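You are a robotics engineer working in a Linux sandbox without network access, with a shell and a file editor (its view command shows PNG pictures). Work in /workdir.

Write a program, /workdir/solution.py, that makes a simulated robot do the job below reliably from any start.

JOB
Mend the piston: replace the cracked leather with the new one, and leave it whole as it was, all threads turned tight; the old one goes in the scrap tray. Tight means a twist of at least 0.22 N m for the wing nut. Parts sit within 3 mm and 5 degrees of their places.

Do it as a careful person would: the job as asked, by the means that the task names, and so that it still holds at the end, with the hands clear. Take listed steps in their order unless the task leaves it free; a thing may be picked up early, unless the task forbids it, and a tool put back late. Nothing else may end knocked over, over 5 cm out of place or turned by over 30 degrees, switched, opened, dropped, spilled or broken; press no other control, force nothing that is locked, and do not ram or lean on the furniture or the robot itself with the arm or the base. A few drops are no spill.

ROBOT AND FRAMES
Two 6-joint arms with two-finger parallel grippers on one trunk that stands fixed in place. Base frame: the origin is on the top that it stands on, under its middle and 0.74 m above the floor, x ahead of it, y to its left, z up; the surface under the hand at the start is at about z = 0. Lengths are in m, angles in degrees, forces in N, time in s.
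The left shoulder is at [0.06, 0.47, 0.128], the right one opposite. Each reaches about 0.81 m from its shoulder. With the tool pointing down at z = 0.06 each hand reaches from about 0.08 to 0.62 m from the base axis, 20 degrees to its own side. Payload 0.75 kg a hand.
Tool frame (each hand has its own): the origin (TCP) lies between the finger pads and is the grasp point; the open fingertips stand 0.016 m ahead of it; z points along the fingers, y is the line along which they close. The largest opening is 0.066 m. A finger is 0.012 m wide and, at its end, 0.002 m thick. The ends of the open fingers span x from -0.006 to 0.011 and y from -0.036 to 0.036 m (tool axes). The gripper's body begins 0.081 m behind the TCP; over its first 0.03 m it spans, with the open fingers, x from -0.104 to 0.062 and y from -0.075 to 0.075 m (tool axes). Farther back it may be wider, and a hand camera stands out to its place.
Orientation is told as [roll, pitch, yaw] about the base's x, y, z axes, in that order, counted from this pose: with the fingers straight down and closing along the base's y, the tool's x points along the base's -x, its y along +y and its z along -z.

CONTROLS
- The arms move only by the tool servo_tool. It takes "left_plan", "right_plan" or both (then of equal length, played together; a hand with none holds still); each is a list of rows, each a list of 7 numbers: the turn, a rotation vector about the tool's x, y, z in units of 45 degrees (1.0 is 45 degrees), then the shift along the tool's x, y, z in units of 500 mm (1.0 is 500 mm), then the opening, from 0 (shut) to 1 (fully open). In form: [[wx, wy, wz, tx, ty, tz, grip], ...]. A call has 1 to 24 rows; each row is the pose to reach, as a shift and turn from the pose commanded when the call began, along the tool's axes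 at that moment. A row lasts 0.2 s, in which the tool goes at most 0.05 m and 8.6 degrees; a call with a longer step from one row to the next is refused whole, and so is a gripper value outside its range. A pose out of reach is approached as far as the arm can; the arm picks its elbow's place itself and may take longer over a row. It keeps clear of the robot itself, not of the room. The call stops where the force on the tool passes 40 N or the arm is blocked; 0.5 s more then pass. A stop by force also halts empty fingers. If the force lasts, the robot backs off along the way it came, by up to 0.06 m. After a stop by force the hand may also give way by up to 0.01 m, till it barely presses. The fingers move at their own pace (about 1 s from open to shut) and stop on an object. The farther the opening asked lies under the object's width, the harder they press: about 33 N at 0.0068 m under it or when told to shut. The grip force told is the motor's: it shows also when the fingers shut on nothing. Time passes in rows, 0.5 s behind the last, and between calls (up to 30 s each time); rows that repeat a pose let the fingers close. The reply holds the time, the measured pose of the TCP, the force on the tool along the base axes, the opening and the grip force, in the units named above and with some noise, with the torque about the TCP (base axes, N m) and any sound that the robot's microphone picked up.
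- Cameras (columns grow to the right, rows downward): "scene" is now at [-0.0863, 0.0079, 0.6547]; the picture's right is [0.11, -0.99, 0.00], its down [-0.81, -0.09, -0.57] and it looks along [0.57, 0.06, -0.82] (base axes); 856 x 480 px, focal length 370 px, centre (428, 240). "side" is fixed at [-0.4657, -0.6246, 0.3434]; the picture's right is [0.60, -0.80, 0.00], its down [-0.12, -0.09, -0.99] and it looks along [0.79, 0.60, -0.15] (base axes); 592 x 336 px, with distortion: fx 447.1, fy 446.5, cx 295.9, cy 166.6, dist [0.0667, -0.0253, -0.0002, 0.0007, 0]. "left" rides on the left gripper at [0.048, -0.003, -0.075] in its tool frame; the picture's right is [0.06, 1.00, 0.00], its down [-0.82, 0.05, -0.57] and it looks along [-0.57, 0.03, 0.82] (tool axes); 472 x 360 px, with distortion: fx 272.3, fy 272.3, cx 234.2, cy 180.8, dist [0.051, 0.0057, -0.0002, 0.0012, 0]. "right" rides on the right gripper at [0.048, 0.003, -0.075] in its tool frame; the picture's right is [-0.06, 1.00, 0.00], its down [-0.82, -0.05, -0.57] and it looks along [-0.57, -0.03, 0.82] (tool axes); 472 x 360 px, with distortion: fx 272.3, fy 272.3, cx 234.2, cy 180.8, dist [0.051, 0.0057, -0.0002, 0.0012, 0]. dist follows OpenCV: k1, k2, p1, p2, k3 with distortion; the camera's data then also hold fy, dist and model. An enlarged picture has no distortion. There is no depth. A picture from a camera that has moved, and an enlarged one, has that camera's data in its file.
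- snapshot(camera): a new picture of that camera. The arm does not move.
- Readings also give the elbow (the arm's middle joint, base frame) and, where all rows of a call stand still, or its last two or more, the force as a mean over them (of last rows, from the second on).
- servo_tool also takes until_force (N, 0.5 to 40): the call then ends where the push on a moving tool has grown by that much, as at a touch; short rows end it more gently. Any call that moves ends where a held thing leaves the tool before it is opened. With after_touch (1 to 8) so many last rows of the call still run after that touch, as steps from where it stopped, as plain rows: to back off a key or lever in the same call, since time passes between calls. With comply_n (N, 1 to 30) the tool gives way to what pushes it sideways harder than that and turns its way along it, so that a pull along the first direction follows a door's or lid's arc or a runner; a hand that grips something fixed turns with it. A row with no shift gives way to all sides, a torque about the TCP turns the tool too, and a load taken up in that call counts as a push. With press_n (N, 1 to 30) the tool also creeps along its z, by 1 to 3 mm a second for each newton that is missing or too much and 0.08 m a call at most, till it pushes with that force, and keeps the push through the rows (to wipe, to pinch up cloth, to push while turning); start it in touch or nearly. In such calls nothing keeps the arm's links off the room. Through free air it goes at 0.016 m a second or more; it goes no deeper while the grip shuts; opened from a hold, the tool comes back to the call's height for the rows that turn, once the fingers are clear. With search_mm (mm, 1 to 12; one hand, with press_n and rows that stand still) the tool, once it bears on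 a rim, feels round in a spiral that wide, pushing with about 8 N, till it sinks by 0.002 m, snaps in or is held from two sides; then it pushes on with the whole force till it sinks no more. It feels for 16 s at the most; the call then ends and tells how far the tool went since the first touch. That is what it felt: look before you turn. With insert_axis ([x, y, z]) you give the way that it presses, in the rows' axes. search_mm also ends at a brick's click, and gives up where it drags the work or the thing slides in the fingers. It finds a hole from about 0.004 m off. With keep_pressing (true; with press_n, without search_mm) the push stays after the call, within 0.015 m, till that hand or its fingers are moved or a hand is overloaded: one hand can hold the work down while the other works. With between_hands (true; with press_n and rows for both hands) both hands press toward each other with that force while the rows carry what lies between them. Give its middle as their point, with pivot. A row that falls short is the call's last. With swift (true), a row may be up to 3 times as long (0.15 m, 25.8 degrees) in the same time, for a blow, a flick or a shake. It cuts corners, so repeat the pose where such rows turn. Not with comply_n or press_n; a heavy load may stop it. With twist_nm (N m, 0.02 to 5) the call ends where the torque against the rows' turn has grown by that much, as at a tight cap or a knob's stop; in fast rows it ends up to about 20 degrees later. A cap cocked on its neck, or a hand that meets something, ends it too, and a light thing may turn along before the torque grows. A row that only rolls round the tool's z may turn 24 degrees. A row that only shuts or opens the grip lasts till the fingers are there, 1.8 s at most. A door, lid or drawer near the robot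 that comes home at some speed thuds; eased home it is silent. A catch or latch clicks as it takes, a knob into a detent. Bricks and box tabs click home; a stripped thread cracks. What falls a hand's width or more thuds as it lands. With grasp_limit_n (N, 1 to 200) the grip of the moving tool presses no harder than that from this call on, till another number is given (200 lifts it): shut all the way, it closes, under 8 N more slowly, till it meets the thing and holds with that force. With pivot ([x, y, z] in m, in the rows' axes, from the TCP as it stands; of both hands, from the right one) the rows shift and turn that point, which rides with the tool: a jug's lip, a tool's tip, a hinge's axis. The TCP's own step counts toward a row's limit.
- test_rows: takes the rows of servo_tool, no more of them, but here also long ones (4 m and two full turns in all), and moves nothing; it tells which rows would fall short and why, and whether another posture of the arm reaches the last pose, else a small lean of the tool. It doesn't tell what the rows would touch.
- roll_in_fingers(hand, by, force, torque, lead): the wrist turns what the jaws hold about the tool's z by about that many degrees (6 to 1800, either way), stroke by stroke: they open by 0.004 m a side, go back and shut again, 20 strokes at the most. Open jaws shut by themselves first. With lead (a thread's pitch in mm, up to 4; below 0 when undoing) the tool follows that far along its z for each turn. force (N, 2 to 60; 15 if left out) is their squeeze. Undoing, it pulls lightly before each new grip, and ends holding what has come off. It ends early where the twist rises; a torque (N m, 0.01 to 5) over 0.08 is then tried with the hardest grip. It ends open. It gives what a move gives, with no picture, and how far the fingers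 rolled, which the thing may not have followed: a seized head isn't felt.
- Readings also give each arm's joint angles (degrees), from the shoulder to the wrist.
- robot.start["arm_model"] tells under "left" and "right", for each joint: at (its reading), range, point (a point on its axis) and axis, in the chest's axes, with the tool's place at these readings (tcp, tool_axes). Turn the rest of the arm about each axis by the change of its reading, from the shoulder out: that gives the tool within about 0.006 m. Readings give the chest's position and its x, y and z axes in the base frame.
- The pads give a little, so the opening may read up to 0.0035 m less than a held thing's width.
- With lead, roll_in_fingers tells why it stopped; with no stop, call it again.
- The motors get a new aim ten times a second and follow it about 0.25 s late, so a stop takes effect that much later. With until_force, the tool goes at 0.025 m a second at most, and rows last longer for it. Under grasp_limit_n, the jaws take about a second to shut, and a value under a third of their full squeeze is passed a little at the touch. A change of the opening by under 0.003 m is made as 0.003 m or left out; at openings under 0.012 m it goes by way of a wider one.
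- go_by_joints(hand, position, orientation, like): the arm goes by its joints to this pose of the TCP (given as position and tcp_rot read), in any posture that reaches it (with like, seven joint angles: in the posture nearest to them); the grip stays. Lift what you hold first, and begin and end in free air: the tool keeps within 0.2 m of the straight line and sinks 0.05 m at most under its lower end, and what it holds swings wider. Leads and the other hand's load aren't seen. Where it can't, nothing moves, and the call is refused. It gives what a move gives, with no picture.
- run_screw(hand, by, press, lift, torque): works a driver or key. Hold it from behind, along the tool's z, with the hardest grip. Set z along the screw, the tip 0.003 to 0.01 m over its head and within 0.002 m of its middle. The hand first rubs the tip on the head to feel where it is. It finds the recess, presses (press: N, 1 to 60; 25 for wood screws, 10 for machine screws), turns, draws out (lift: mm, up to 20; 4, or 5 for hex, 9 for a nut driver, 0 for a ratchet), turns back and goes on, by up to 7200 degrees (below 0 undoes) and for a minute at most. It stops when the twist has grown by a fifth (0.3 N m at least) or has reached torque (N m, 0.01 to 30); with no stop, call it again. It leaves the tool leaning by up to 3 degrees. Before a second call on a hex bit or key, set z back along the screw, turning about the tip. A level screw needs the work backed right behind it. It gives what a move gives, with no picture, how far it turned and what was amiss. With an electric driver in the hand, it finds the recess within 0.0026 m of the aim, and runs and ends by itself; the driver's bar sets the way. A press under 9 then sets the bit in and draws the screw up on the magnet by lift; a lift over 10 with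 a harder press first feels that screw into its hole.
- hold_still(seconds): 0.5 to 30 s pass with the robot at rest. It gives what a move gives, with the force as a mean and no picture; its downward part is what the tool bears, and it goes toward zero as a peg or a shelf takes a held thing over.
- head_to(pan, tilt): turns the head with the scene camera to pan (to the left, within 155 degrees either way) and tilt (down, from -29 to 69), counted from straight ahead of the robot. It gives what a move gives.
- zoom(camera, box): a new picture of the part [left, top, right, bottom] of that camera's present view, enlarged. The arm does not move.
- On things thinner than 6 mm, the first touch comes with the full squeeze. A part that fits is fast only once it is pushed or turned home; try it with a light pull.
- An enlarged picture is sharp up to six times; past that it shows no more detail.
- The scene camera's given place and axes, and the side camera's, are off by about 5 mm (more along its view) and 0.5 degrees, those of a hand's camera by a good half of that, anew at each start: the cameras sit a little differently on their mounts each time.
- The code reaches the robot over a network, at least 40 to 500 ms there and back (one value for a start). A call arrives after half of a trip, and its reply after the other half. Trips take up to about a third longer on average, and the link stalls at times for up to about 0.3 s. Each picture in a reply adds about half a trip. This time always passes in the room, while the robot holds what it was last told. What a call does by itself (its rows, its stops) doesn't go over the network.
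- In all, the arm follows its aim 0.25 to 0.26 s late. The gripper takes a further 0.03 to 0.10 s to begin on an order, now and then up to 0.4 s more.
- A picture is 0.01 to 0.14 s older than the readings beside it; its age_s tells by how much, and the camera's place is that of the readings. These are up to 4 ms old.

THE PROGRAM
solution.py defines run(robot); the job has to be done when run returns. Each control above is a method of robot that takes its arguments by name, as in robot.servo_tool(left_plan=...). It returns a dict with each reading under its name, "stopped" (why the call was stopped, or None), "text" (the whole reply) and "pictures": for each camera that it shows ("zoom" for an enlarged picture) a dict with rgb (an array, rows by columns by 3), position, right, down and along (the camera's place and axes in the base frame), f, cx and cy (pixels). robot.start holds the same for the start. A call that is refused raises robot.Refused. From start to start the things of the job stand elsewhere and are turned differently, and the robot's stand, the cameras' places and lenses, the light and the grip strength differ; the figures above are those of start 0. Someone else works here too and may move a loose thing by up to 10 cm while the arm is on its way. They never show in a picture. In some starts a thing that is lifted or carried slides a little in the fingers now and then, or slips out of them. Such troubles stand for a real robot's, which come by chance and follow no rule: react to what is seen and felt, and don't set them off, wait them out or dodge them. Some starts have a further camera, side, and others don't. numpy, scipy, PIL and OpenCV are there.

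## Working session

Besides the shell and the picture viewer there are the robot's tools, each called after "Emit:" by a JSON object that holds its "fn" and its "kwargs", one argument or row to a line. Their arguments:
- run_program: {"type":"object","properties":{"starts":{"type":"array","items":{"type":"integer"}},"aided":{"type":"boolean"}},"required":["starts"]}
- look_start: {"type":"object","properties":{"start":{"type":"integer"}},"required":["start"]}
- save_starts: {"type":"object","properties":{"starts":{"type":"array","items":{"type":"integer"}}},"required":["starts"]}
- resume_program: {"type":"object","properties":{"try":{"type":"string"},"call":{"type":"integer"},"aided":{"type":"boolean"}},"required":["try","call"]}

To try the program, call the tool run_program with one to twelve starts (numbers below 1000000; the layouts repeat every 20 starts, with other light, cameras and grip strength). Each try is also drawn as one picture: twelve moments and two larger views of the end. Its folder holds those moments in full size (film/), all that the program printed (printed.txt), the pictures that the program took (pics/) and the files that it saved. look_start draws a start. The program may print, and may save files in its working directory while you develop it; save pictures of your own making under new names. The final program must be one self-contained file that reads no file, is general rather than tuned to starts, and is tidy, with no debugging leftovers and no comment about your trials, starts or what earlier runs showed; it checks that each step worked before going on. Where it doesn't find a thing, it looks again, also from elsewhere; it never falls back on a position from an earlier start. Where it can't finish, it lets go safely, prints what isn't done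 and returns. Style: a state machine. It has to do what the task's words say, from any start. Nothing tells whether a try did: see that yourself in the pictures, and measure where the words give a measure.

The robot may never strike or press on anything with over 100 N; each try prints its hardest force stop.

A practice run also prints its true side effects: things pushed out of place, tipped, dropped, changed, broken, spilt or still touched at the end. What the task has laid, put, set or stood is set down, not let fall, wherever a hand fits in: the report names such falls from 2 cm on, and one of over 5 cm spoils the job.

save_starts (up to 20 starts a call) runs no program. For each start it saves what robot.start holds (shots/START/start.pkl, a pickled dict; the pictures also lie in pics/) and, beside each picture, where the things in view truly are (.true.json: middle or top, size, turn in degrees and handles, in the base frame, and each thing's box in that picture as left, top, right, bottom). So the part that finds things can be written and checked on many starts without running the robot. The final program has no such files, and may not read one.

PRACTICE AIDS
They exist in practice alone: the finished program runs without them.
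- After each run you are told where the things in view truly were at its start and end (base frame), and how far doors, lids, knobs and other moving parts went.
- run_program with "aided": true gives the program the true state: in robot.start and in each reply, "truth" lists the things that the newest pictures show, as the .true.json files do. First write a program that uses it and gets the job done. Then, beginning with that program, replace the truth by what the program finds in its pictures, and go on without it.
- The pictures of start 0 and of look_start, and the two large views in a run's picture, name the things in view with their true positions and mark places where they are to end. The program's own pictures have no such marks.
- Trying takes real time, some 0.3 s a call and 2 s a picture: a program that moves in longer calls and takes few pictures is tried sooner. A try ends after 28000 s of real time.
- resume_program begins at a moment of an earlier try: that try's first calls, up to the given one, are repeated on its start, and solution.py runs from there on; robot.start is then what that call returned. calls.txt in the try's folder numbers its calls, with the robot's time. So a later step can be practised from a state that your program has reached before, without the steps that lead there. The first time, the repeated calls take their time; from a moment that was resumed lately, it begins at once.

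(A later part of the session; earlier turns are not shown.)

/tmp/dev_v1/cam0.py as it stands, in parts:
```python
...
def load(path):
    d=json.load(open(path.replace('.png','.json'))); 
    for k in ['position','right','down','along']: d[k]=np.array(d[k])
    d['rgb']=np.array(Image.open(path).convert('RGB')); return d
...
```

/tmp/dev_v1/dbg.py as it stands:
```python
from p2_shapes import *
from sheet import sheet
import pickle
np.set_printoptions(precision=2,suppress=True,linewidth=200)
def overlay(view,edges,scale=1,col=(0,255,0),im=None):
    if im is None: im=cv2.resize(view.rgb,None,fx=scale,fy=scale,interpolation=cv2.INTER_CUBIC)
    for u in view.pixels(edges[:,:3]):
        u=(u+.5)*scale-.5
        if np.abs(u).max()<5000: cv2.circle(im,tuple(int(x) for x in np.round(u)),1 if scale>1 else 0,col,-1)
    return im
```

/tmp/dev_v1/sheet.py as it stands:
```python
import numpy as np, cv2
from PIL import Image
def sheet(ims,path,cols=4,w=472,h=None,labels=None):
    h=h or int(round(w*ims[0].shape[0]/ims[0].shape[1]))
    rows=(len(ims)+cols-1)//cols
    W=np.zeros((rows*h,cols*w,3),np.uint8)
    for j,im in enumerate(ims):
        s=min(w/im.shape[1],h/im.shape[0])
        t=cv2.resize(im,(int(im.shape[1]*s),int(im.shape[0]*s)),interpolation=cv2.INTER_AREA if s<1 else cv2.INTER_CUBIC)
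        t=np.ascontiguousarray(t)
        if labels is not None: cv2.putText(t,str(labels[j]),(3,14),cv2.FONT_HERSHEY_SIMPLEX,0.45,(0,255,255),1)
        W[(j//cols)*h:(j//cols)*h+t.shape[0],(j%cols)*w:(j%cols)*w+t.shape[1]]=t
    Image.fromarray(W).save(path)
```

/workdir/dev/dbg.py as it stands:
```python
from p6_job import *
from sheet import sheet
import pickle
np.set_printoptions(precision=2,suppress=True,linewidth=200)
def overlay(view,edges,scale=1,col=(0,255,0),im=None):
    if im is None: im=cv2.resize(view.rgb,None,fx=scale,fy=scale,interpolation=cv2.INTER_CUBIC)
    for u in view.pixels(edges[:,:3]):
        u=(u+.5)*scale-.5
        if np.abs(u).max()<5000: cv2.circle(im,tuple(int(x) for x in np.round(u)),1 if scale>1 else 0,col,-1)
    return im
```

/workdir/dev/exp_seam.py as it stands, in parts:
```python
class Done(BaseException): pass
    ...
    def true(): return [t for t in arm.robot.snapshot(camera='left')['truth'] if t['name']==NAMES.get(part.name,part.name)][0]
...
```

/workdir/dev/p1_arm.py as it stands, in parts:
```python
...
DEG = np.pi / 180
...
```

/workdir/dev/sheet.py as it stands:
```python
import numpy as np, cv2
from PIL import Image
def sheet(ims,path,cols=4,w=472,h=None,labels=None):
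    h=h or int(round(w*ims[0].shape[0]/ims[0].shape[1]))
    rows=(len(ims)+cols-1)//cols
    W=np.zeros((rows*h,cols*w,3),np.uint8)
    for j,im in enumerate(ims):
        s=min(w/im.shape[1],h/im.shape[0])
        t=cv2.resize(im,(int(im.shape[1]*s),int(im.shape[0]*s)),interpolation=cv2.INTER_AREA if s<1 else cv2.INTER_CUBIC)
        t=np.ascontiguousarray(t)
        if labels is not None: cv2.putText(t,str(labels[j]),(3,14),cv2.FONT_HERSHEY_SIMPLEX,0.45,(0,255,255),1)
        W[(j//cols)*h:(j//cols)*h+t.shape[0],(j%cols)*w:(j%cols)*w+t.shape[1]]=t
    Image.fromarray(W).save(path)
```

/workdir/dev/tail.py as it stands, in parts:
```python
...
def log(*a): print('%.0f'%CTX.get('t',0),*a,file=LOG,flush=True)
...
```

```bash
cd /workdir/dev; cat tail.py; echo ------; cat t_lying.py; echo ------; cat t_why.py; echo -----; cat rec.py lg.py summ.py; ls /workdir /workdir/runs 2>/dev/null | head -60
```

```text
# ---- development tail
import pickle, time, traceback
np.set_printoptions(precision=1, suppress=True, linewidth=220)
LOG=open('log.txt','w'); REC=[]; CTX={}
def log(*a): print('%.0f'%CTX.get('t',0),*a,file=LOG,flush=True)
NAMES={'spreader':'brass spreader','weight':'iron valve weight'}
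def keep(tag,view,**kw):
    v=View.__new__(View); v.__dict__.update(view.__dict__); v.tensors={}; v.fields={}; v.screens=[]
    ok,buf=cv2.imencode('.png',view.rgb); d=dict(v.__dict__); d['rgb']=buf
    for k in ('pose','hand'): d[k]=d[k] and (d[k].p,d[k].R)
    REC.append(dict(tag=tag,t=CTX.get('t'),view=d,**kw)); return len(REC)-1
def pz(p): return p and (p.p,p.R)
def drawn(view,shape,pose,screens): return view.pixels(placed(shape.outline(pose,view.pose.p,screens),pose)[:,:3]).astype(np.float32) if pose else np.zeros((0,2))
SH={id(CUP):'CUP',id(OVERTURNED_CUP):'OVERTURNED_CUP',id(NUT):'NUT',id(WEIGHT):'WEIGHT',id(SPREADER):'SPREADER',id(TRAY):'TRAY',id(LEAFLET):'LEAFLET'}
def tru(name):
    t=[t for t in CTX.get('truth') or [] if t['name']==NAMES.get(name,name) and 'centre' in t]
    return t and (np.array(t[0]['centre'])*1e3,t[0]['yaw'],t[0]['tilt'])
def hook():
    g=globals()
    fp,fs,fh,ff,rf=fit_piston,find_standing,find_held,fit_fingertips,refine
    def fit_piston_(view,piston,stack,spread=NEAR):
        wide=spread is WIDE; seen,b=fp(view,piston,stack,spread); e=piston.error_to(seen)
        i=keep('piston',view,px=view.pixels(seen.out(np.vstack(piston_edges(view,seen,stack))[:,:3])).astype(np.float32),pose=pz(piston),n=len(stack))
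        log('  #%d piston'%i,'wide'*wide,e[:3]*1e3,e[3:]/DEG,len(b),b.mean().round(2) if len(b) else 0); return seen,b
    def find_standing_(view,shape,guesses,reach,screens,spread,*a):
        if a: return fs(view,shape,guesses,reach,screens,spread,*a)
        CTX['in']=1; p,b=fs(view,shape,guesses,reach,screens,spread); CTX['in']=0; q=guesses[len(guesses)//2]
        i=keep('stand '+SH[id(shape)],view,px=drawn(view,shape,p,screens),pose=pz(q))
        log('  #%d stand'%i,SH[id(shape)],'hand' if view.hand else 'scene',p and (p.p*1e3),p and (p.p-q.p)*1e3,p and round(p.yaw/DEG),round(b,2)); return p,b
    def find_held_(view,shape,held):
        CTX['in']=1; h,b=fh(view,shape,held); CTX['in']=0; e=held.error_to(h)
        i=keep('held '+SH[id(shape)],view,px=drawn(view,shape,view.hand*h,view.screens[:1]),pose=pz(held),gap=CTX['gap'])
        log('  #%d held'%i,SH[id(shape)],h.p*1e3,'d',e[:3]*1e3,e[3:]/DEG,round(b,2)); return h,b
    def fit_fingertips_(view,gap):
        x,b=ff(view,gap); log('  #%d tips'%keep('tips',view),x*1e3,round(b,2)); return x,b
    def refine_(view,shape,pose,spread,screens):
        p,b=rf(view,shape,pose,spread,screens)
        if not CTX.get('in'):
            i=keep('refine '+SH[id(shape)],view,px=drawn(view,shape,p,screens),pose=pz(pose)) if not REC or REC[-1]['t']!=CTX['t'] else len(REC)-1
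            log('  #%d refine'%i,SH[id(shape)],p.p*1e3,round(p.yaw/DEG,1),round(b,2))
        return p,b
    fl=find_lying
    def find_lying_(view,shape,guesses,reach,screens,*a):
        CTX['in']=1; t0=time.process_time(); p,b=fl(view,shape,guesses,reach,screens,*a); CTX['in']=0
        i=keep('lying '+SH[id(shape)],view,px=drawn(view,shape,p,screens),pose=pz(guesses[0]))
        log('  #%d lying'%i,SH[id(shape)],'hand' if view.hand else 'scene',guesses[0].p*1e3,p and p.out(shape.middle)*1e3,p and 'tilt %.0f yaw %.0f'%(np.arccos(p.R[2,2].clip(-1,1))/DEG,np.arctan2(p.R[1,2],p.R[0,2])/DEG),round(b,2),'%.0fs'%(time.process_time()-t0)); return p,b
    g['find_lying']=find_lying_
    mt=matches
    def matches_(view,shape,*a,**k):
        r=mt(view,shape,*a,**k)
        if shape is ROD_END: log('  #%d rodend'%keep('rodend',view,px=drawn(view,shape,r[0][1],view.screens) if r else []),r and (r[0][1].p-a[0][0].p)*1e3,round(r[0][0],2) if r else 0)
        return r
    g['matches']=matches_
    g.update(fit_piston=fit_piston_,find_standing=find_standing_,find_held=find_held_,fit_fingertips=fit_fingertips_,refine=refine_)
    rd=Arm.read
    def read(self,reply):
        rd(self,reply); CTX['t']=reply['time_s']; CTX['gap']=self.gap; CTX['n']=CTX.get('n',0)
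        extra=[l for l in reply['text'].split('\n') if not l.startswith(('left','right','chest','head','time','stops so far'))]
        if extra and reply is not self.robot.start: log('  !!',self.side,'call',CTX['n'],extra,'gap',self.gap)
        if reply is not self.robot.start and np.abs(self.force).max()>22: log('  !F',self.side,self.force,self.pose.p*1e3)
    Arm.read=read
    def wrapm(cls,name,after):
        f=getattr(cls,name)
        def w(self,*a,**k):
            r=f(self,*a,**k); after(self,a,r); return r
        w.__name__=name; setattr(cls,name,w)
    wrapm(Arm,'press',lambda A,a,r: log('  press',A.side,(A.pose*A.held if A.load else A.pose).p*1e3,'left %.1f'%(r*1e3),'F',A.force))
    wrapm(Arm,'jaws',lambda A,a,r: A.grip==0 and log('  shut',A.side,A.pose.p*1e3,'yaw %.0f lean %.1f q6 %.0f'%(A.pose.yaw/DEG,A.pose.lean/DEG,A.q[5]/DEG),A.gap))
    wrapm(Arm,'roll',lambda A,a,r: A.grip==0 and log('  roll %.0f'%(a[0]/DEG),A.pose.p*1e3,'q6 %.1f Tz %.2f'%(A.q[5]/DEG,A.torque[2]),A.gap))
    wrapm(Arm,'settle',lambda A,a,r: r or log('  unsettled',A.side,A.pose.error_to(a[0])[:3]*1e3,A.bias[1:3]/DEG,A.drag[1:3]))
    wrapm(Bench,'stance_to_right',lambda B,a,r: log('  right',a[0].side,r and 'lean %.0f span %.1f open %.0f pinch %.0f left %.0f merit %.0f'%(np.arctan2(-r.hand.R[2,0],-r.hand.R[2,2])/DEG,r.span*1e3,r.opening*1e3,a[2].into(r.hand.out([.0025,0,.01]))[2]*1e3,norm(tilt_left(r.hand.inverse()*a[2]))/DEG,r.merit*1e3)))
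    for n in 'survey unscrew take_off park scrap fetch fit tighten screw_down pull_tight inspect recover give_up'.split():
        def mk(n,f):
            def w(self):
                b=self.bench; log(n.upper(),'call',CTX['n'],[a.load and a.load.name for a in self.arms],len(b.stack),'cpu %.0f'%time.process_time())
                try: return f(self)
                except Exception as e:
                    log('TROUBLE',repr(e),'call',CTX['n'],[f'{x.name}:{x.lineno}' for x in traceback.extract_tb(e.__traceback__)][1:]); raise
            return w
        setattr(Job,n,mk(n,getattr(Job,n)))
CALLS=[]; REPLAY=None
def pack(r): return {**r,'pictures':{k:{**p,'rgb':cv2.imencode('.png',np.ascontiguousarray(p['rgb']))[1]} for k,p in (r.get('pictures') or {}).items()}}
def unpack(r): return {**r,'pictures':{k:{**p,'rgb':cv2.imdecode(p['rgb'],1)} for k,p in r['pictures'].items()}}
class Proxy:
    def __init__(s,r):
        s._r=r; s.Refused=r.Refused; s.old=pickle.load(open(f'/workdir/runs/{REPLAY[0]}/calls.pkl','rb'))[:REPLAY[1]+1] if REPLAY else []
        s.start=unpack(s.old[0][2]) if s.old else r.start; CALLS.append(('start',{},pack(s.start)))
    def __getattr__(s,n):
        def w(**k):
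            i=CTX.get('n',0)+1
            if i<len(s.old):
                assert s.old[i][0]==n,(i,n,s.old[i][0]); r=unpack(s.old[i][2]); CALLS.append(s.old[i])
            else:
                r=getattr(s._r,n)(**k); CALLS.append((n,k,pack(r if n!='servo_tool' else {**r,'pictures':{}})))
            CTX['n']=i
            if n in('zoom','snapshot') and r.get('truth') is not None:
                T={t['name']:(t['centre'],t['yaw'],t['tilt']) for t in r['truth'] if 'centre' in t}; old=CTX.setdefault('T',{})
                for name,t in T.items():
                    if name not in old or np.abs(np.subtract(t[0],old[name][0])).max()>.0015 or abs(t[2]-old[name][2])>2: log('    true',name,np.array(t[0])*1e3,t[1],t[2]); old[name]=t
            return r
        return w
DROPS=None
def forced(job):
    rng=np.random.default_rng(int(1e4*abs(job.left.q).sum()+1e3*job.left.force.sum())%100000+DROPS.get('seed',0)); left=dict(DROPS); sv=Arm.servo
    def servo(arm,rows,aim,**o):
        part=arm.load
        if part and left.get(part.name,0)>0 and len(rows)>9 and norm(rows[-1][3:5])>.1 and rng.random()<DROPS['p']:
            left[part.name]-=1; k=int(rng.integers(1,len(rows)-6)); rows=rows[:k+2]
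            for r in rows[k:]: r[6]=min(1,(arm.span+.008)/OPEN)
            log('DROP',part.name,k,'call',CTX['n']+1); sv(arm,rows,aim,**o); arm.reply['stopped']='forced'; arm.start_afresh(); return 'forced'
        return sv(arm,rows,aim,**o)
    Arm.servo=servo
def run(robot):
    hook()
    job=Job(Proxy(robot))
    if DROPS: forced(job)
    try: job.run()
    finally:
        log('END calls',CTX['n'],'cpu %.0f'%time.process_time()); pickle.dump(REC,open('rec.pkl','wb')); pickle.dump(CALLS,open('calls.pkl','wb'))
------
from rec import *
import os,time,sys
RESTS={'wing nut':[(0,0),(90,0),(90,-16),(90,16),(128,0),(180,0)],'spreader':[(0,0),(112,0),(180,0)],'weight':[(0,0),(90,0)],'new leather':[(0,0),(90,0),(180,0)],'cracked leather':[(0,0),(90,0),(180,0)]}
def cases(runs):
    for d in runs:
        if not os.path.exists(f'/workdir/runs/{d}/drops.pkl'): continue
        D=pickle.load(open(f'/workdir/runs/{d}/drops.pkl','rb')); R=load(d); b=Bench([]); b.piston=Pose(*D['piston']); b.tray=Pose(*D['tray']); b.leaflet=D['leaflet'] and Pose(*D['leaflet'])
        P={p.name:p for p in b.parts}; T={e['name']:e['truth'] for e in D['things']}
        b.stack=[p for p in b.stack if p.name in T and T[p.name]['tilt']<3 and T[p.name]['centre'][2]>.068]
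        yield d,D,R,b,P
RUNS=[f'019_start{n}' for n in (0,1,2,3,4,5,6,7,9,11,12,13)]
if __name__=='__main__':
  ims=[];lab=[]
  for d,D,R,b,P in cases(RUNS):
    for e in D['things']:
        t=e['truth']; c=np.array(t['centre']); part=P[e['name']]
        if not(t['tilt']>3 or .015<c[2]<.068): continue
        for cam in sys.argv[1:]:
            v=R[e[cam]]['view']; scr=piston_members(b.piston,b.stacked())+([(fingers(e['gap']),v.hand)] if v.hand else [])
            spot=np.r_[c[:2]+[.008,-.006],0 if c[2]<.03 else .03 if c[2]<.07 else .1]; t0=time.time(); k=1
            pose,borne=find_lying(v,part.shape,lying(part.shape,spot),.022,scr)
            ed=placed(part.shape.outline(pose,v.pose.p,scr),pose)
            print(d[9:],cam,part.name,t['tilt'],'->',round(np.arccos(pose.R[2,2])/DEG),'spin',round(np.arcsin(pose.R[2,1])/DEG),(pose.out(part.shape.middle)-c)*1e3,round(borne,2),len(ed),k,round(time.time()-t0))
            im=overlay(v,ed); h,w=im.shape[:2]; W=int(h*1.31); ims.append(im[:,(w-W)//2:(w-W)//2+W] if w>W+4 else im); lab.append(f'{d[9:]} {part.name} {borne:.2f}')
  sheet(ims,f'/workdir/pics/{sys.argv[1]}.png',cols=5,w=320,labels=lab)
------
from t_right import *
for d,D,R,b,P in cases(['019_start3','019_start6','019_start7']):
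    A=arms(int(d[9:])); b.robot=Bench([a.shoulder for a in A]).robot
    for name in ('wing nut','new leather'):
        f=f'/tmp/fit_{d}_{name}.pkl'
        if not os.path.exists(f): continue
        part=P[name]; part.seen_at(Pose(*pickle.load(open(f,'rb')))); skin=part.pose.out(part.shape.skin)
        print(d,name,'rel',(part.middle-b.piston.p)*1e3,'axis',part.pose.R[:,2],'gaps',[round(o.distance(skin).min()*1e3) for o in b.obstacles(part) if o.distance(skin).min()<.05])
        got=[]; b.best_of=lambda arm,groups,but: got.extend(g[0] for g in groups); b.stance_to_take(A[0],part,part.pose); del b.best_of
        rows={}
        for s in got:
            lean=round(np.arctan2(-s.hand.R[2,0],-s.hand.R[2,2])/DEG); pts=hull(A[0],s.opening)
            c=b.clearance(np.vstack([s.hand.moved(z*UP).out(pts) for z in (0,.022,.045)]),part); k=(round(s.hand.yaw/DEG),lean)
            rows[k]=max(rows.get(k,(-99,)),(round(c*1e3),[bool(a.can_take(s.hand)) for a in A]))
        print('  ',len(got),sorted(rows.items(),key=lambda r:-r[1][0])[:6]); part.pose=None
-----
from dbg import *
import sys,re
def load(d):
    R=pickle.load(open(f'/workdir/runs/{d}/rec.pkl','rb'))
    for r in R:
        v=View.__new__(View); v.__dict__.update(r['view']); v.rgb=cv2.imdecode(v.rgb,1); v.pose=Pose(*v.pose); v.hand=v.hand and Pose(*v.hand); r['view']=v
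        if r.get('pose'): r['pose']=Pose(*r['pose'])
    return R
if __name__=='__main__':
    ims=[];labels=[]
    for spec in sys.argv[2:]:
        d,pat=spec.split(':'); R=load(d)
        idx=[int(i) for i in pat.split(',')] if pat[0].isdigit() or pat[0]=='-' else [i for i,r in enumerate(R) if re.search(pat,r['tag'])]
        for i in idx:
            r=R[i]; im=cv2.resize(r['view'].rgb,None,fx=2,fy=2,interpolation=cv2.INTER_CUBIC)
            for u in r.get('px',[]):
                if np.abs(u).max()<3000: cv2.circle(im,tuple(int(x) for x in np.round((u+.5)*2-.5)),1,(0,255,0),-1)
            h,w=im.shape[:2]; W=int(h*1.31); ims.append(im[:,(w-W)//2:(w-W)//2+W] if w>W+4 else im); labels.append(f"{d[4:]} {i} {r['tag']}")
    c=int(sys.argv[1]); sheet(ims,'/workdir/pics/a.png',cols=c,w=min(620,1600//c),labels=labels)
import sys,re
d=sys.argv[1]; a,b=(float(x) for x in sys.argv[2:4]); skip=sys.argv[4] if len(sys.argv)>4 else 'refine (TRAY|LEAF)|scene'
for l in open(f'/workdir/runs/{d}/log.txt'):
    if a<=float(l.split()[0])<=b and not re.search(skip,l): print(re.sub(r' +',' ',l.rstrip())[:190].replace('[ ','[').replace(' ]',']'))
import sys,re,glob,collections
for d in sorted(sum([glob.glob(f'/workdir/runs/{a}*') for a in sys.argv[1:]],[]),key=lambda d:(d.split('_start')[0],int(d.split('_start')[1]))):
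    L=open(d+'/log.txt').read().split('\n'); M=collections.defaultdict(list); best={}
    for l in L:
        m=re.search(r'#(\d+) (piston wide|piston|held \w+|stand \w+ \w+|refine \w+|tips|rodend).* ([\d.]+)$',l)
        if m: k=(m[2],m[1]); best[k]=max(best.get(k,0),float(m[3]))
    for (k,i),v in best.items():
        k=k.replace('refine ','').replace('stand ','').replace('piston','P').replace('held ','h'); k=re.sub(r'(\w)[A-Z]+ (h|s)\w+',r'\2\1',k)
        M[k[:2] if k[0]=='h' and len(k)==2 else ('in'+k[1] if k[0]=='h' else k[:4])].append((v,i))
    low=' '.join(f'{k}:{min(v)[0]}#{min(v)[1]}' for k,v in sorted(M.items()) if min(v)[0]<.62 and not(k[0]=='s' and min(v)[0]<.42))
    T=[re.search(r"\(.(.*?).\) call",l)[1][:28] for l in L if 'TROUBLE' in l]
    tz=[float(l.split()[-2]) for l in L if 'Tz' in l]
    print(d.split('/')[-1].replace('_start','/'),low,'| uns',sum('unsettled' in l for l in L),'F',sum('!F' in l for l in L),'stop',[l.split()[0] for l in L if 'passed its' in l or 'blocked' in l],'Tz',tz[-2:],T or '')
/workdir:
dev
pics
runs
shots
solution.py
start0

/workdir/runs:
002_start0
003_start0
004_start0
004_start5
005_start0
005_start5
005_start6
006_start0
006_start5
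007_start0
008_start0
009_start0
010_start0
011_start0
012_start0
013_start0
014_start1
014_start2
014_start3
014_start4
015_start10
015_start11
015_start12
015_start5
015_start6
015_start7
015_start8
015_start9
016_start10
016_start12
016_start13
016_start14
016_start15
016_start16
016_start17
016_start18
016_start19
016_start5
016_start6
017_start20
017_start21
017_start22
017_start23
017_start24
017_start25
017_start26
017_start27
017_start28
017_start29
017_start30
017_start31
```

```bash
cd /workdir/dev; ls /workdir/runs | tail -42 | tr '\n' ' '; echo; for s in 5 9 10; do echo "== $s"; grep -E "lying .* scene|DROP|true|TROUBLE" /workdir/runs/030_start$s/log.txt | awk '!seen[$2$3$4$5$6$7$8]++' | sed -E 's/ +/ /g' | cut -c1-150 | awk '/DROP/{p=1} p' | head -48; done
```

```text
018_start35 018_start36 018_start37 018_start38 018_start39 018_start40 018_start41 018_start42 018_start43 019_start0 019_start1 019_start11 019_start12 019_start13 019_start2 019_start3 019_start4 019_start5 019_start6 019_start7 019_start9 020_start0 020_start1 020_start2 020_start3 020_start4 020_start5 021_start0 022_start0 023_start0 024_start0 025_start0 026_start0 027_start0 028_start0 029_start0 030_start10 030_start5 030_start6 030_start7 030_start8 030_start9 
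== 5
217 DROP weight 6 call 121
220 TROUBLE Trouble('the weight has left the left hand') call 121 ['park:1392', 'set_down:1759', 'travel:1142', 'move:317', 'follow:295']
230 true iron valve weight [388. 136. 7.] 86.0 180
230 #20 lying WEIGHT scene [384.5 131.6 -0.3] [385.7 131.8 8.6] tilt 0 yaw 53 0.83 6s
348 true brass spreader [320. 0. 145.] -90.0 1
348 DROP spreader 5 call 211
352 TROUBLE Trouble('the spreader has left the left hand') call 211 ['park:1392', 'set_down:1759', 'travel:1142', 'move:317', 'follow:295']
361 true brass spreader [257. 15. 16.] -91.0 112
361 #29 lying SPREADER scene [268.9 8. -0.3] [255.2 10.7 20. ] tilt 118 yaw 162 0.65 10s
361 #30 lying SPREADER scene [319.4 -3.9 99.7] [279.6 -4. 128.4] tilt 169 yaw -4 0.55 7s
361 #31 lying SPREADER scene [362.5 -1.9 29.7] [348. -28. 24.6] tilt 125 yaw -76 0.93 4s
361 TROUBLE Trouble('no hand can get at the spreader') call 226 ['fetch:1419']
361 #35 lying SPREADER scene [362.5 -1.9 29.7] [348.1 -27.9 24.5] tilt 125 yaw -76 0.93 4s
361 #39 lying SPREADER scene [362.5 -1.9 29.7] [348. -27.9 24.6] tilt 125 yaw -76 0.93 5s
361 #43 lying SPREADER scene [362.5 -1.9 29.7] [348. -28. 24.6] tilt 125 yaw -76 0.93 5s
361 #47 lying SPREADER scene [362.5 -1.9 29.7] [348. -27.9 24.6] tilt 125 yaw -76 0.93 5s
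361 #51 lying SPREADER scene [362.5 -1.9 29.7] [348. -27.9 24.6] tilt 125 yaw -76 0.93 5s
361 #55 lying SPREADER scene [362.5 -1.9 29.7] [348. -27.9 24.6] tilt 125 yaw -76 0.93 5s
361 #59 lying SPREADER scene [362.5 -1.9 29.7] [348.1 -27.9 24.5] tilt 125 yaw -76 0.92 5s
361 #63 lying SPREADER scene [362.5 -1.9 29.7] [348. -28. 24.6] tilt 125 yaw -76 0.92 5s
361 #67 lying SPREADER scene [362.5 -1.9 29.7] [348. -28. 24.6] tilt 125 yaw -76 0.93 4s
361 #71 lying SPREADER scene [362.5 -1.9 29.7] [348. -28. 24.6] tilt 125 yaw -76 0.93 5s
361 #75 lying SPREADER scene [362.5 -1.9 29.7] [348. -27.9 24.5] tilt 125 yaw -76 0.93 4s
361 #79 lying SPREADER scene [362.5 -1.9 29.7] [348. -27.9 24.6] tilt 125 yaw -76 0.93 4s
361 #83 lying SPREADER scene [362.5 -1.9 29.7] [348. -27.9 24.5] tilt 125 yaw -76 0.94 4s
361 #87 lying SPREADER scene [362.5 -1.9 29.7] [348. -27.9 24.6] tilt 125 yaw -76 0.93 4s
361 #91 lying SPREADER scene [362.5 -1.9 29.7] [348. -27.9 24.6] tilt 125 yaw -76 0.95 5s
361 #95 lying SPREADER scene [362.5 -1.9 29.7] [348. -28. 24.6] tilt 125 yaw -76 0.93 5s
361 #99 lying SPREADER scene [362.5 -1.9 29.7] [348. -27.9 24.6] tilt 125 yaw -76 0.94 5s
361 #103 lying SPREADER scene [362.5 -1.9 29.7] [348. -27.9 24.5] tilt 125 yaw -76 0.92 5s
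== 9
189 DROP wing nut 4 call 98
194 TROUBLE Trouble('the wing nut has left the left hand') call 98 ['park:1392', 'set_down:1759', 'travel:1142', 'move:317', 'follow:295']
204 true wing nut [229. 133. 12.] -79.0 90
204 #18 lying NUT scene [272.4 4.8 99.7] [260.2 3.9 86.3] tilt 40 yaw 2 0.5 24s
204 #19 lying NUT scene [225. 137.6 -0.3] [232.3 137.5 13.2] tilt 90 yaw -169 0.8 24s
288 true wing nut [229. 130. 58.] -77.0 90
302 true wing nut [270. 148. 59.] 90.0 5
319 true wing nut [269. 145. 14.] 91.0 0
342 true iron valve weight [270. 0. 142.] -90.0 0
342 DROP weight 3 call 151
346 TROUBLE Trouble('the weight has left the left hand') call 151 ['park:1392', 'set_down:1759', 'travel:1142', 'move:317', 'follow:295']
356 true iron valve weight [184. 204. 7.] -151.0 0
356 #32 lying WEIGHT scene [272.4 4.8 99.7] [298.3 24.3 130. ] tilt 95 yaw 3 0.7 7s
356 #33 lying WEIGHT scene [303.9 5.7 29.7] [281.8 -1.4 66.7] tilt 59 yaw 150 0.7 4s
356 #34 lying WEIGHT scene [322.7 6. -0.3] [292.3 -9. 39.8] tilt 119 yaw -78 0.96 3s
391 TROUBLE Trouble('the weight is not where it was') call 169 ['fetch:1421', 'home_in:1656', 'still_there:1673']
404 #40 lying WEIGHT scene [272.4 4.8 99.7] [292.6 23.9 139.3] tilt 94 yaw 12 0.64 7s
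404 #41 lying WEIGHT scene [303.9 5.7 29.7] [279.7 10.3 69.8] tilt 118 yaw 32 0.82 4s
404 #42 lying WEIGHT scene [322.7 6. -0.3] [295.7 -9.4 33.3] tilt 119 yaw -80 0.98 3s
404 TROUBLE Trouble('no hand can get at the weight') call 182 ['fetch:1419']
404 #45 lying WEIGHT scene [303.9 5.7 29.7] [284.4 -4.7 63.6] tilt 113 yaw -41 0.78 4s
487 TROUBLE Trouble('the weight does not keep still') call 201 ['fetch:1421', 'home_in:1662']
499 #54 lying WEIGHT scene [272.4 4.8 99.7] [299.5 24.2 130.6] tilt 78 yaw -177 0.61 7s
499 #55 lying WEIGHT scene [303.9 5.7 29.7] [279. 14. 61.2] tilt 114 yaw 81 0.67 3s
499 #56 lying WEIGHT scene [322.7 6. -0.3] [295.7 -9.5 33.2] tilt 119 yaw -80 0.98 3s
499 #59 lying WEIGHT scene [303.9 5.7 29.7] [279.2 13.6 60.6] tilt 116 yaw 82 0.69 3s
499 #60 lying WEIGHT scene [272.4 4.8 99.7] [304.6 24.9 123.3] tilt 77 yaw -176 0.62 7s
499 #61 lying WEIGHT scene [322.7 6. -0.3] [304.4 12.5 16.6] tilt 144 yaw 129 0.0 3s
499 #62 lying WEIGHT scene [343.8 5.7 -0.3] [394.1 30.3 -6.4] tilt 96 yaw 1 0.71 6s
499 #63 lying WEIGHT scene [187.2 207.4 -0.3] [187.8 209.5 6.6] tilt 1 yaw -82 0.89 7s
612 true brass spreader [270. 1. 149.] -90.0 0
612 DROP spreader 7 call 259
616 TROUBLE Trouble('the spreader has left the left hand') call 259 ['park:1392', 'set_down:1759', 'travel:1142', 'move:317', 'follow:295']
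627 true brass spreader [ 84. 101. 16.] 26.0 112
627 #72 lying SPREADER scene [272.4 4.8 99.7] [295.1 20.7 138.2] tilt 119 yaw -15 0.65 7s
627 #73 lying SPREADER scene [ 77.5 105.7 -0.3] [ 89.1 107.8 8.5] tilt 112 yaw -65 0.84 8s
676 true brass spreader [ 85. 100. 62.] 26.0 112
684 true brass spreader [153. 119. 67.] 64.0 50
705 true brass spreader [132. 122. 13.] 63.0 0
705 #84 lying SPREADER scene [135.3 125.6 -0.3] [135.1 127.5 13.7] tilt 1 yaw -33 0.78 7s
760 true cracked leather [270. -1. 146.] -89.0 0
768 true cracked leather [149. 10. 52.] -166.0 1
794 true cracked leather [150. 11. 9.] -166.0 0
813 true cracked leather [150. 11. 52.] -166.0 0
821 true cracked leather [ 299. -272. 109.] 108.0 1
825 true cracked leather [ 338. -282. 57.] 108.0 1
842 true cracked leather [ 339. -283. 13.] 105.0 0
873 true new leather [381. 26. 55.] 1.0 0
== 10
312 DROP cracked leather 8 call 162
318 TROUBLE Trouble('the cracked leather has left the left hand') call 162 ['park:1392', 'set_down:1759', 'travel:1142', 'move:317', 'follow:295']
329 true cracked leather [187. -6. 9.] 48.0 180
329 #30 lying CUP scene [203.1 -10. -0.3] [197.5 -7.7 12.5] tilt 178 yaw 5 0.8 7s
361 true cracked leather [121. -13. 9.] 50.0 180
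361 TROUBLE Trouble('the cracked leather is not where it was') call 185 ['fetch:1421', 'home_in:1656', 'still_there:1673']
400 true cracked leather [120. -16. 48.] 50.0 179
406 true cracked leather [ 202. -178. 111.] 8.0 179
410 true cracked leather [ 238. -198. 61.] 8.0 177
426 true cracked leather [ 239. -199. 13.] 7.0 180
451 true new leather [248. 218. 53.] 108.0 0
451 DROP new leather 12 call 239
456 TROUBLE Trouble('the new leather has left the left hand') call 239 ['fit:1436', 'aim_at_rod:1702', 'travel:1142', 'move:317', 'follow:295']
466 true new leather [454. 102. 26.] 174.0 133
466 #63 lying CUP scene [311.3 89.4 29.7] [301.8 116.6 41.2] tilt 114 yaw -71 0.54 6s
466 #64 lying CUP scene [330.7 93.7 -0.3] [298.8 100.6 27.2] tilt 171 yaw 129 0.63 4s
466 #65 lying CUP scene [305.6 119.8 29.7] [300.5 112.1 46.4] tilt 105 yaw -67 0.38 5s
466 #66 lying CUP scene [324.7 125.6 -0.3] [309.7 101.9 23. ] tilt 93 yaw 106 0.37 4s
466 #67 lying CUP scene [282.9 98.1 99.7] [279.6 71.6 110.4] tilt 123 yaw -172 0.36 6s
466 #68 lying CUP scene [357.2 117.8 -0.3] [303.3 112.9 52.4] tilt 104 yaw -71 0.37 5s
466 #69 lying CUP scene [231. 201.4 -0.3] [229.3 221.4 26.7] tilt 63 yaw 0 0.52 7s
466 #70 lying CUP scene [264.9 237.3 -0.3] [258.5 225.8 6.9] tilt 117 yaw 178 0.45 7s
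466 #71 lying CUP scene [484.2 101.7 -0.3] [485.7 103.2 5. ] tilt 141 yaw 8 0.94 7s
466 TROUBLE Trouble('no hand can get at the new leather') call 261 ['fetch:1419']
466 #76 lying CUP scene [484.2 101.7 -0.3] [485.7 103.2 5. ] tilt 141 yaw 8 0.94 7s
466 #81 lying CUP scene [484.2 101.7 -0.3] [485.7 103.2 5. ] tilt 141 yaw 8 0.94 7s
466 #86 lying CUP scene [484.2 101.7 -0.3] [485.7 103.2 5. ] tilt 141 yaw 9 0.94 6s
466 #91 lying CUP scene [484.2 101.7 -0.3] [485.7 103.2 5. ] tilt 141 yaw 8 0.94 7s
466 #96 lying CUP scene [484.2 101.7 -0.3] [485.7 103.2 5.1] tilt 141 yaw 9 0.94 7s
466 #101 lying CUP scene [484.2 101.7 -0.3] [485.7 103.2 5.1] tilt 141 yaw 8 0.94 7s
466 #106 lying CUP scene [484.2 101.7 -0.3] [485.7 103.2 5. ] tilt 141 yaw 9 0.94 7s
466 #111 lying CUP scene [484.2 101.7 -0.3] [485.7 103.2 5. ] tilt 141 yaw 9 0.94 7s
466 #116 lying CUP scene [484.2 101.7 -0.3] [485.7 103.2 5. ] tilt 141 yaw 9 0.94 8s
466 #121 lying CUP scene [484.2 101.7 -0.3] [485.8 103.2 5. ] tilt 141 yaw 9 0.94 7s
466 #126 lying CUP scene [484.2 101.7 -0.3] [485.7 103.2 5.1] tilt 141 yaw 9 0.94 8s
466 #131 lying CUP scene [484.2 101.7 -0.3] [485.7 103.2 5. ] tilt 141 yaw 9 0.94 8s
466 #136 lying CUP scene [484.2 101.7 -0.3] [485.7 103.2 5. ] tilt 141 yaw 9 0.94 7s
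466 #141 lying CUP scene [484.2 101.7 -0.3] [485.7 103.2 5. ] tilt 141 yaw 8 0.94 7s
466 #146 lying CUP scene [484.2 101.7 -0.3] [485.7 103.2 5. ] tilt 141 yaw 8 0.94 7s
466 #151 lying CUP scene [484.2 101.7 -0.3] [485.7 103.2 5. ] tilt 141 yaw 9 0.95 7s
466 #156 lying CUP scene [484.2 101.7 -0.3] [485.7 103.2 5. ] tilt 141 yaw 8 0.94 7s
```

```bash
cd /workdir/dev; grep -E "DROP|true|TROUBLE|LEAF" /workdir/runs/030_start8/log.txt | awk '!seen[$2$3$4$5$6$7$8]++' | sed -E 's/ +/ /g' | cut -c1-150 | head -24; ls /workdir/runs/030_start8 /workdir/runs/030_start8/film; cat /workdir/shots/8/pics/*scene*.true.json | python3 -c "
import json,sys
d=json.load(sys.stdin)
for t in (d if isinstance(d,list) else d.get('things',d)): print(t)" | cut -c1-260
```

```text
6 true new leather [243. 327. 9.] 32.0 0
6 true brass spreader [270. 150. 79.] -90.0 0
6 true iron valve weight [270. 150. 99.] -90.0 0
6 true wing nut [270. 150. 120.] -90.0 0
6 true cracked leather [270. 150. 71.] -90.0 0
6 #0 refine LEAFLET [473.6 88.3 -0.2] 17.7 0.74
30 true piston leaflet [601. 129. 133.] -72.0 0
30 true scrap tray [ 222. -161. 13.] -51.0 0
153 true wing nut [269. 151. 136.] 34.0 1
156 true wing nut [270. 150. 148.] 34.0 1
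156 DROP wing nut 17 call 87
162 TROUBLE Trouble('the wing nut has left the left hand') call 87 ['park:1392', 'set_down:1759', 'travel:1142', 'move:317', 'follow:295']
171 true wing nut [165. 145. 11.] -35.0 127
171 #16 refine LEAFLET [473.2 88.1 -0. ] 17.7 0.73
223 true wing nut [164. 145. 54.] -35.0 127
234 true wing nut [141. 166. 64.] 75.0 51
251 true wing nut [159. 159. 11.] 75.0 127
251 #28 refine LEAFLET [474. 88.1 -0.2] 17.9 0.77
307 true wing nut [161. 159. 54.] 75.0 126
313 true wing nut [141. 168. 57.] 88.0 82
335 true wing nut [140. 167. 12.] 91.0 90
335 #40 refine LEAFLET [473.6 88.2 -0.1] 17.7 0.76
391 true wing nut [139. 167. 57.] 92.0 90
398 true wing nut [140. 168. 62.] 90.0 37
/workdir/runs/030_start8:
calls.pkl
calls.txt
film
film.png
log.txt
pics
printed.txt
rec.pkl
solution.py

/workdir/runs/030_start8/film:
00_0s.png
01_65s.png
02_171s.png
03_317s.png
04_422s.png
05_538s.png
06_721s.png
07_796s.png
08_818s.png
09_836s.png
10_859s.png
11_879s.png
{'name': 'new leather', 'centre': [0.243, 0.327, 0.009], 'size': [0.056, 0.056, 0.018], 'yaw': 32.0, 'tilt': 0, 'foot_top_z': [0.0, 0.018], 'box': [315, 233, 344, 259]}
{'name': 'brass spreader', 'centre': [0.27, 0.15, 0.079], 'size': [0.044, 0.042, 0.026], 'yaw': -90.0, 'tilt': 0, 'foot_top_z': [0.066, 0.092], 'box': [403, 236, 426, 248]}
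{'name': 'iron valve weight', 'centre': [0.27, 0.15, 0.099], 'size': [0.04, 0.038, 0.014], 'yaw': -90.0, 'tilt': 0, 'foot_top_z': [0.092, 0.106], 'box': [403, 221, 425, 242]}
{'name': 'wing nut', 'centre': [0.27, 0.15, 0.12], 'size': [0.054, 0.024, 0.028], 'yaw': -90.0, 'tilt': 0, 'foot_top_z': [0.106, 0.134], 'box': [399, 216, 429, 234]}
{'name': 'cracked leather', 'centre': [0.27, 0.15, 0.071], 'size': [0.056, 0.056, 0.018], 'yaw': -90.0, 'tilt': 0, 'foot_top_z': [0.062, 0.08], 'box': [400, 230, 430, 253]}
{'name': 'scrap tray', 'top': [0.222, -0.161, 0.004], 'size': [0.128, 0.098], 'yaw': -51.0}
```

```bash
cd /workdir/dev; grep -E "DROP|true|TROUBLE|stand SPR|lying SPR" /workdir/runs/030_start8/log.txt | awk '$1>400' | awk '!seen[$2$4$5$6$7$8]++' | sed -E 's/ +/ /g' | cut -c1-150 | head -34
```

```text
417 true wing nut [129. 166. 14.] 90.0 0
471 TROUBLE Trouble('the weight has left the left hand') call 200 ['take_off:1384', 'lift_off:1731', 'move:317', 'follow:295']
506 true iron valve weight [271. 150. 141.] -92.0 0
511 true iron valve weight [335. 282. 51.] -137.0 1
526 true iron valve weight [337. 281. 7.] -137.0 0
569 true brass spreader [269. 150. 149.] -90.0 0
569 DROP spreader 4 call 270
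573 TROUBLE Trouble('the spreader has left the left hand') call 270 ['park:1392', 'set_down:1759', 'travel:1142', 'move:317', 'follow:295']
582 true brass spreader [489. 79. 13.] -80.0 0
582 #72 lying SPREADER scene [318.7 175.5 -0.3] [296.5 179.6 17.1] tilt 134 yaw 74 0.0 4s
582 #73 lying SPREADER scene [299.9 167.3 29.7] [264.4 149.1 50.4] tilt 163 yaw -160 0.81 5s
582 #74 lying SPREADER scene [265.8 150.1 99.7] [231. 133.6 144.8] tilt 121 yaw 24 0.56 7s
582 #75 lying SPREADER scene [484.2 77.8 -0.3] [485.1 78.2 12. ] tilt 0 yaw -75 0.85 8s
643 true cracked leather [270. 148. 144.] -90.0 0
650 true cracked leather [272. -2. 57.] -165.0 1
677 true cracked leather [271. -1. 9.] -165.0 0
695 true cracked leather [272. 0. 53.] -165.0 0
702 true cracked leather [ 192. -184. 109.] 160.0 0
706 true cracked leather [ 220. -164. 57.] 159.0 1
721 true cracked leather [ 222. -162. 13.] 159.0 0
721 #92 stand SPREADER scene [484.8 78.2 -0.5] [ 0.3 0. -0.3] 100 0.85
743 true new leather [242. 325. 54.] 33.0 0
749 true new leather [301. 154. 152.] 80.0 1
772 true new leather [271. 150. 71.] 83.0 0
772 TROUBLE Trouble('no hand can get at the spreader') call 382 ['fetch:1419']
779 #104 stand SPREADER scene [485.1 78.3 -0.8] [ 0.3 0. -0.3] 100 0.85
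779 #108 stand SPREADER scene [485.2 78.3 -1. ] [ 0.2 0. -0.2] 99 0.85
779 #112 stand SPREADER scene [485.4 78.3 -1.2] [ 0.2 0. -0.2] 99 0.86
779 #116 stand SPREADER scene [485.4 78.3 -1.2] [ 0. 0. -0.] 99 0.85
779 #120 stand SPREADER scene [485.5 78.3 -1.4] [ 0.1 0. -0.1] 99 0.85
779 #124 stand SPREADER scene [485.6 78.4 -1.4] [ 0. 0. -0.] 99 0.85
779 #128 stand SPREADER scene [485.7 78.4 -1.5] [ 0.1 0. -0.1] 99 0.84
779 #132 stand SPREADER scene [485.7 78.4 -1.5] [ 0. -0. -0.] 99 0.86
779 #136 stand SPREADER scene [485.7 78.4 -1.5] [-0. -0. 0.] 99 0.85
```

View /workdir/runs/030_start8/film/11_879s.png

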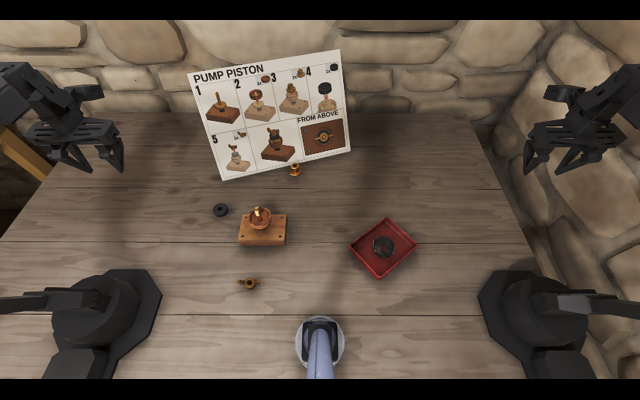

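```bash
cd /workdir/dev; python3 rec.py 2 030_start8:0,104 030_start10:0,71; for s in 0 3 8 10 15; do grep -h "leaflet" /workdir/shots/$s/pics/*.true.json >/dev/null; python3 - <<E
import json,glob
for f in glob.glob('/workdir/shots/$s/pics/*.true.json'):
    d=json.load(open(f))
    for t in (d if isinstance(d,list) else d.get('things',d)):
        if 'leaf' in t['name']: print($s,f[-20:],t)
E
done | cut -c1-250
```

```text
0 s/000_side.true.json {'name': 'piston leaflet', 'centre': [0.566, -0.022, 0.133], 'size': [0.42, 0.193, 0.265], 'yaw': -99.0, 'tilt': 0, 'foot_top_z': [0.0, 0.265], 'box': [271, 125, 431, 253]}
0 /000_scene.true.json {'name': 'piston leaflet', 'centre': [0.566, -0.022, 0.133], 'size': [0.42, 0.193, 0.265], 'yaw': -99.0, 'tilt': 0, 'foot_top_z': [0.0, 0.265], 'box': [373, 41, 597, 220]}
0 /000_right.true.json {'name': 'piston leaflet', 'centre': [0.566, -0.022, 0.133], 'size': [0.42, 0.193, 0.265], 'yaw': -99.0, 'tilt': 0, 'foot_top_z': [0.0, 0.265], 'box': [399, 122, 480, 281]}
0 s/000_left.true.json {'name': 'piston leaflet', 'centre': [0.566, -0.022, 0.133], 'size': [0.42, 0.193, 0.265], 'yaw': -99.0, 'tilt': 0, 'foot_top_z': [0.0, 0.265], 'box': [-15, 126, 220, 369]}
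3 s/000_side.true.json {'name': 'piston leaflet', 'centre': [0.528, 0.11, 0.133], 'size': [0.42, 0.193, 0.265], 'yaw': -86.0, 'tilt': 0, 'foot_top_z': [0.0, 0.265], 'box': [38, 114, 244, 313]}
3 /000_scene.true.json {'name': 'piston leaflet', 'centre': [0.528, 0.11, 0.133], 'size': [0.42, 0.193, 0.265], 'yaw': -86.0, 'tilt': 0, 'foot_top_z': [0.0, 0.265], 'box': [311, 38, 525, 196]}
3 /000_right.true.json {'name': 'piston leaflet', 'centre': [0.528, 0.11, 0.133], 'size': [0.42, 0.193, 0.265], 'yaw': -86.0, 'tilt': 0, 'foot_top_z': [0.0, 0.265], 'box': [204, 151, 485, 370]}
3 s/000_left.true.json {'name': 'piston leaflet', 'centre': [0.528, 0.11, 0.133], 'size': [0.42, 0.193, 0.265], 'yaw': -86.0, 'tilt': 0, 'foot_top_z': [0.0, 0.265], 'box': [-15, 136, 356, 369]}
10 s/000_side.true.json {'name': 'piston leaflet', 'centre': [0.551, 0.136, 0.133], 'size': [0.42, 0.193, 0.265], 'yaw': -80.0, 'tilt': 0, 'foot_top_z': [0.0, 0.265], 'box': [33, 72, 257, 259]}
10 /000_scene.true.json {'name': 'piston leaflet', 'centre': [0.551, 0.136, 0.133], 'size': [0.42, 0.193, 0.265], 'yaw': -80.0, 'tilt': 0, 'foot_top_z': [0.0, 0.265], 'box': [61, 0, 370, 202]}
10 /000_right.true.json {'name': 'piston leaflet', 'centre': [0.551, 0.136, 0.133], 'size': [0.42, 0.193, 0.265], 'yaw': -80.0, 'tilt': 0, 'foot_top_z': [0.0, 0.265], 'box': [438, 225, 459, 238]}
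10 s/000_left.true.json {'name': 'piston leaflet', 'centre': [0.551, 0.136, 0.133], 'size': [0.42, 0.193, 0.265], 'yaw': -80.0, 'tilt': 0, 'foot_top_z': [0.0, 0.265], 'box': [-15, 117, 312, 369]}
15 s/000_side.true.json {'name': 'piston leaflet', 'centre': [0.56, 0.268, 0.133], 'size': [0.42, 0.193, 0.265], 'yaw': -95.0, 'tilt': 0, 'foot_top_z': [0.0, 0.265], 'box': [63, 102, 267, 263]}
15 /000_scene.true.json {'name': 'piston leaflet', 'centre': [0.56, 0.268, 0.133], 'size': [0.42, 0.193, 0.265], 'yaw': -95.0, 'tilt': 0, 'foot_top_z': [0.0, 0.265], 'box': [219, 71, 414, 212]}
15 /000_right.true.json {'name': 'piston leaflet', 'centre': [0.56, 0.268, 0.133], 'size': [0.42, 0.193, 0.265], 'yaw': -95.0, 'tilt': 0, 'foot_top_z': [0.0, 0.265]}
15 s/000_left.true.json {'name': 'piston leaflet', 'centre': [0.56, 0.268, 0.133], 'size': [0.42, 0.193, 0.265], 'yaw': -95.0, 'tilt': 0, 'foot_top_z': [0.0, 0.265], 'box': [21, 146, 315, 367]}
```

View /workdir/pics/a.png

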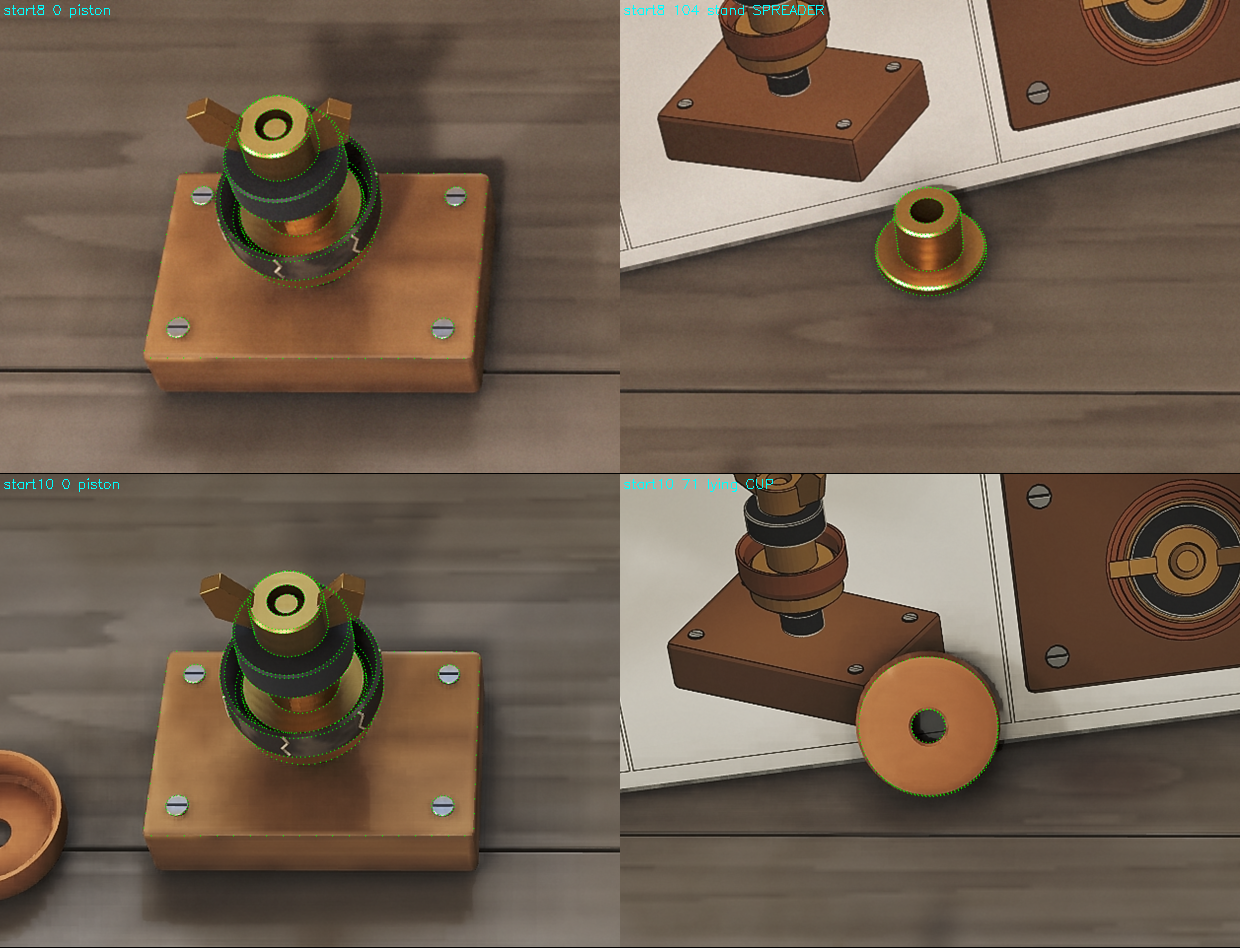

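```bash
cd /workdir/dev; cat dbg.py | head -60; cat > t_leaf.py <<'E'
from dbg import *
import glob,re,sys
ims=[];lab=[]
for d in sorted(glob.glob('/workdir/runs/030*')+glob.glob('/workdir/runs/020*')+glob.glob('/workdir/runs/018*')+glob.glob('/workdir/runs/019*')+glob.glob('/workdir/runs/016*')):
    n=int(d.split('start')[1])%20
    T=[t for f in glob.glob(f'/workdir/shots/{n}/pics/*.true.json') for t in (lambda d:d if isinstance(d,list) else d.get('things',d))(json.load(open(f))) if 'leaf' in t['name']]
    try: L=[l for l in open(d+'/log.txt') if 'LEAFLET' in l]
    except Exception: continue
    if not T or not L: print(d[-11:],'none',len(T),len(L)); continue
    t=T[0]; a=(t['yaw']+90)*DEG; foot=np.array(t['centre'][:2])*1e3-96.5*np.array([np.cos(a),np.sin(a)])
    v=[float(x) for x in re.findall(r'-?\d+\.?\d*',L[0].split('LEAFLET')[1])]
    e=np.array(v[:2])-foot
    print(d[-11:],'err along %.0f across %.0f yaw %.0f share %.2f'%(e@[np.cos(a),np.sin(a)],e@[-np.sin(a),np.cos(a)],v[3]-t['yaw']-90,v[4]))
E
python3 t_leaf.py | column -c 200
```

```text
from p6_job import *
from sheet import sheet
import pickle
np.set_printoptions(precision=2,suppress=True,linewidth=200)
def overlay(view,edges,scale=1,col=(0,255,0),im=None):
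    if im is None: im=cv2.resize(view.rgb,None,fx=scale,fy=scale,interpolation=cv2.INTER_CUBIC)
    for u in view.pixels(edges[:,:3]):
        u=(u+.5)*scale-.5
        if np.abs(u).max()<5000: cv2.circle(im,tuple(int(x) for x in np.round(u)),1 if scale>1 else 0,col,-1)
    return imbash: column: command not found
Traceback (most recent call last):
  File "/workdir/dev/t_leaf.py", line 6, in <module>
    T=[t for f in glob.glob(f'/workdir/shots/{n}/pics/*.true.json') for t in (lambda d:d if isinstance(d,list) else d.get('things',d))(json.load(open(f))) if 'leaf' in t['name']]
                                                                                                                                       ^^^^
NameError: name 'json' is not defined. Did you forget to import 'json'?
```

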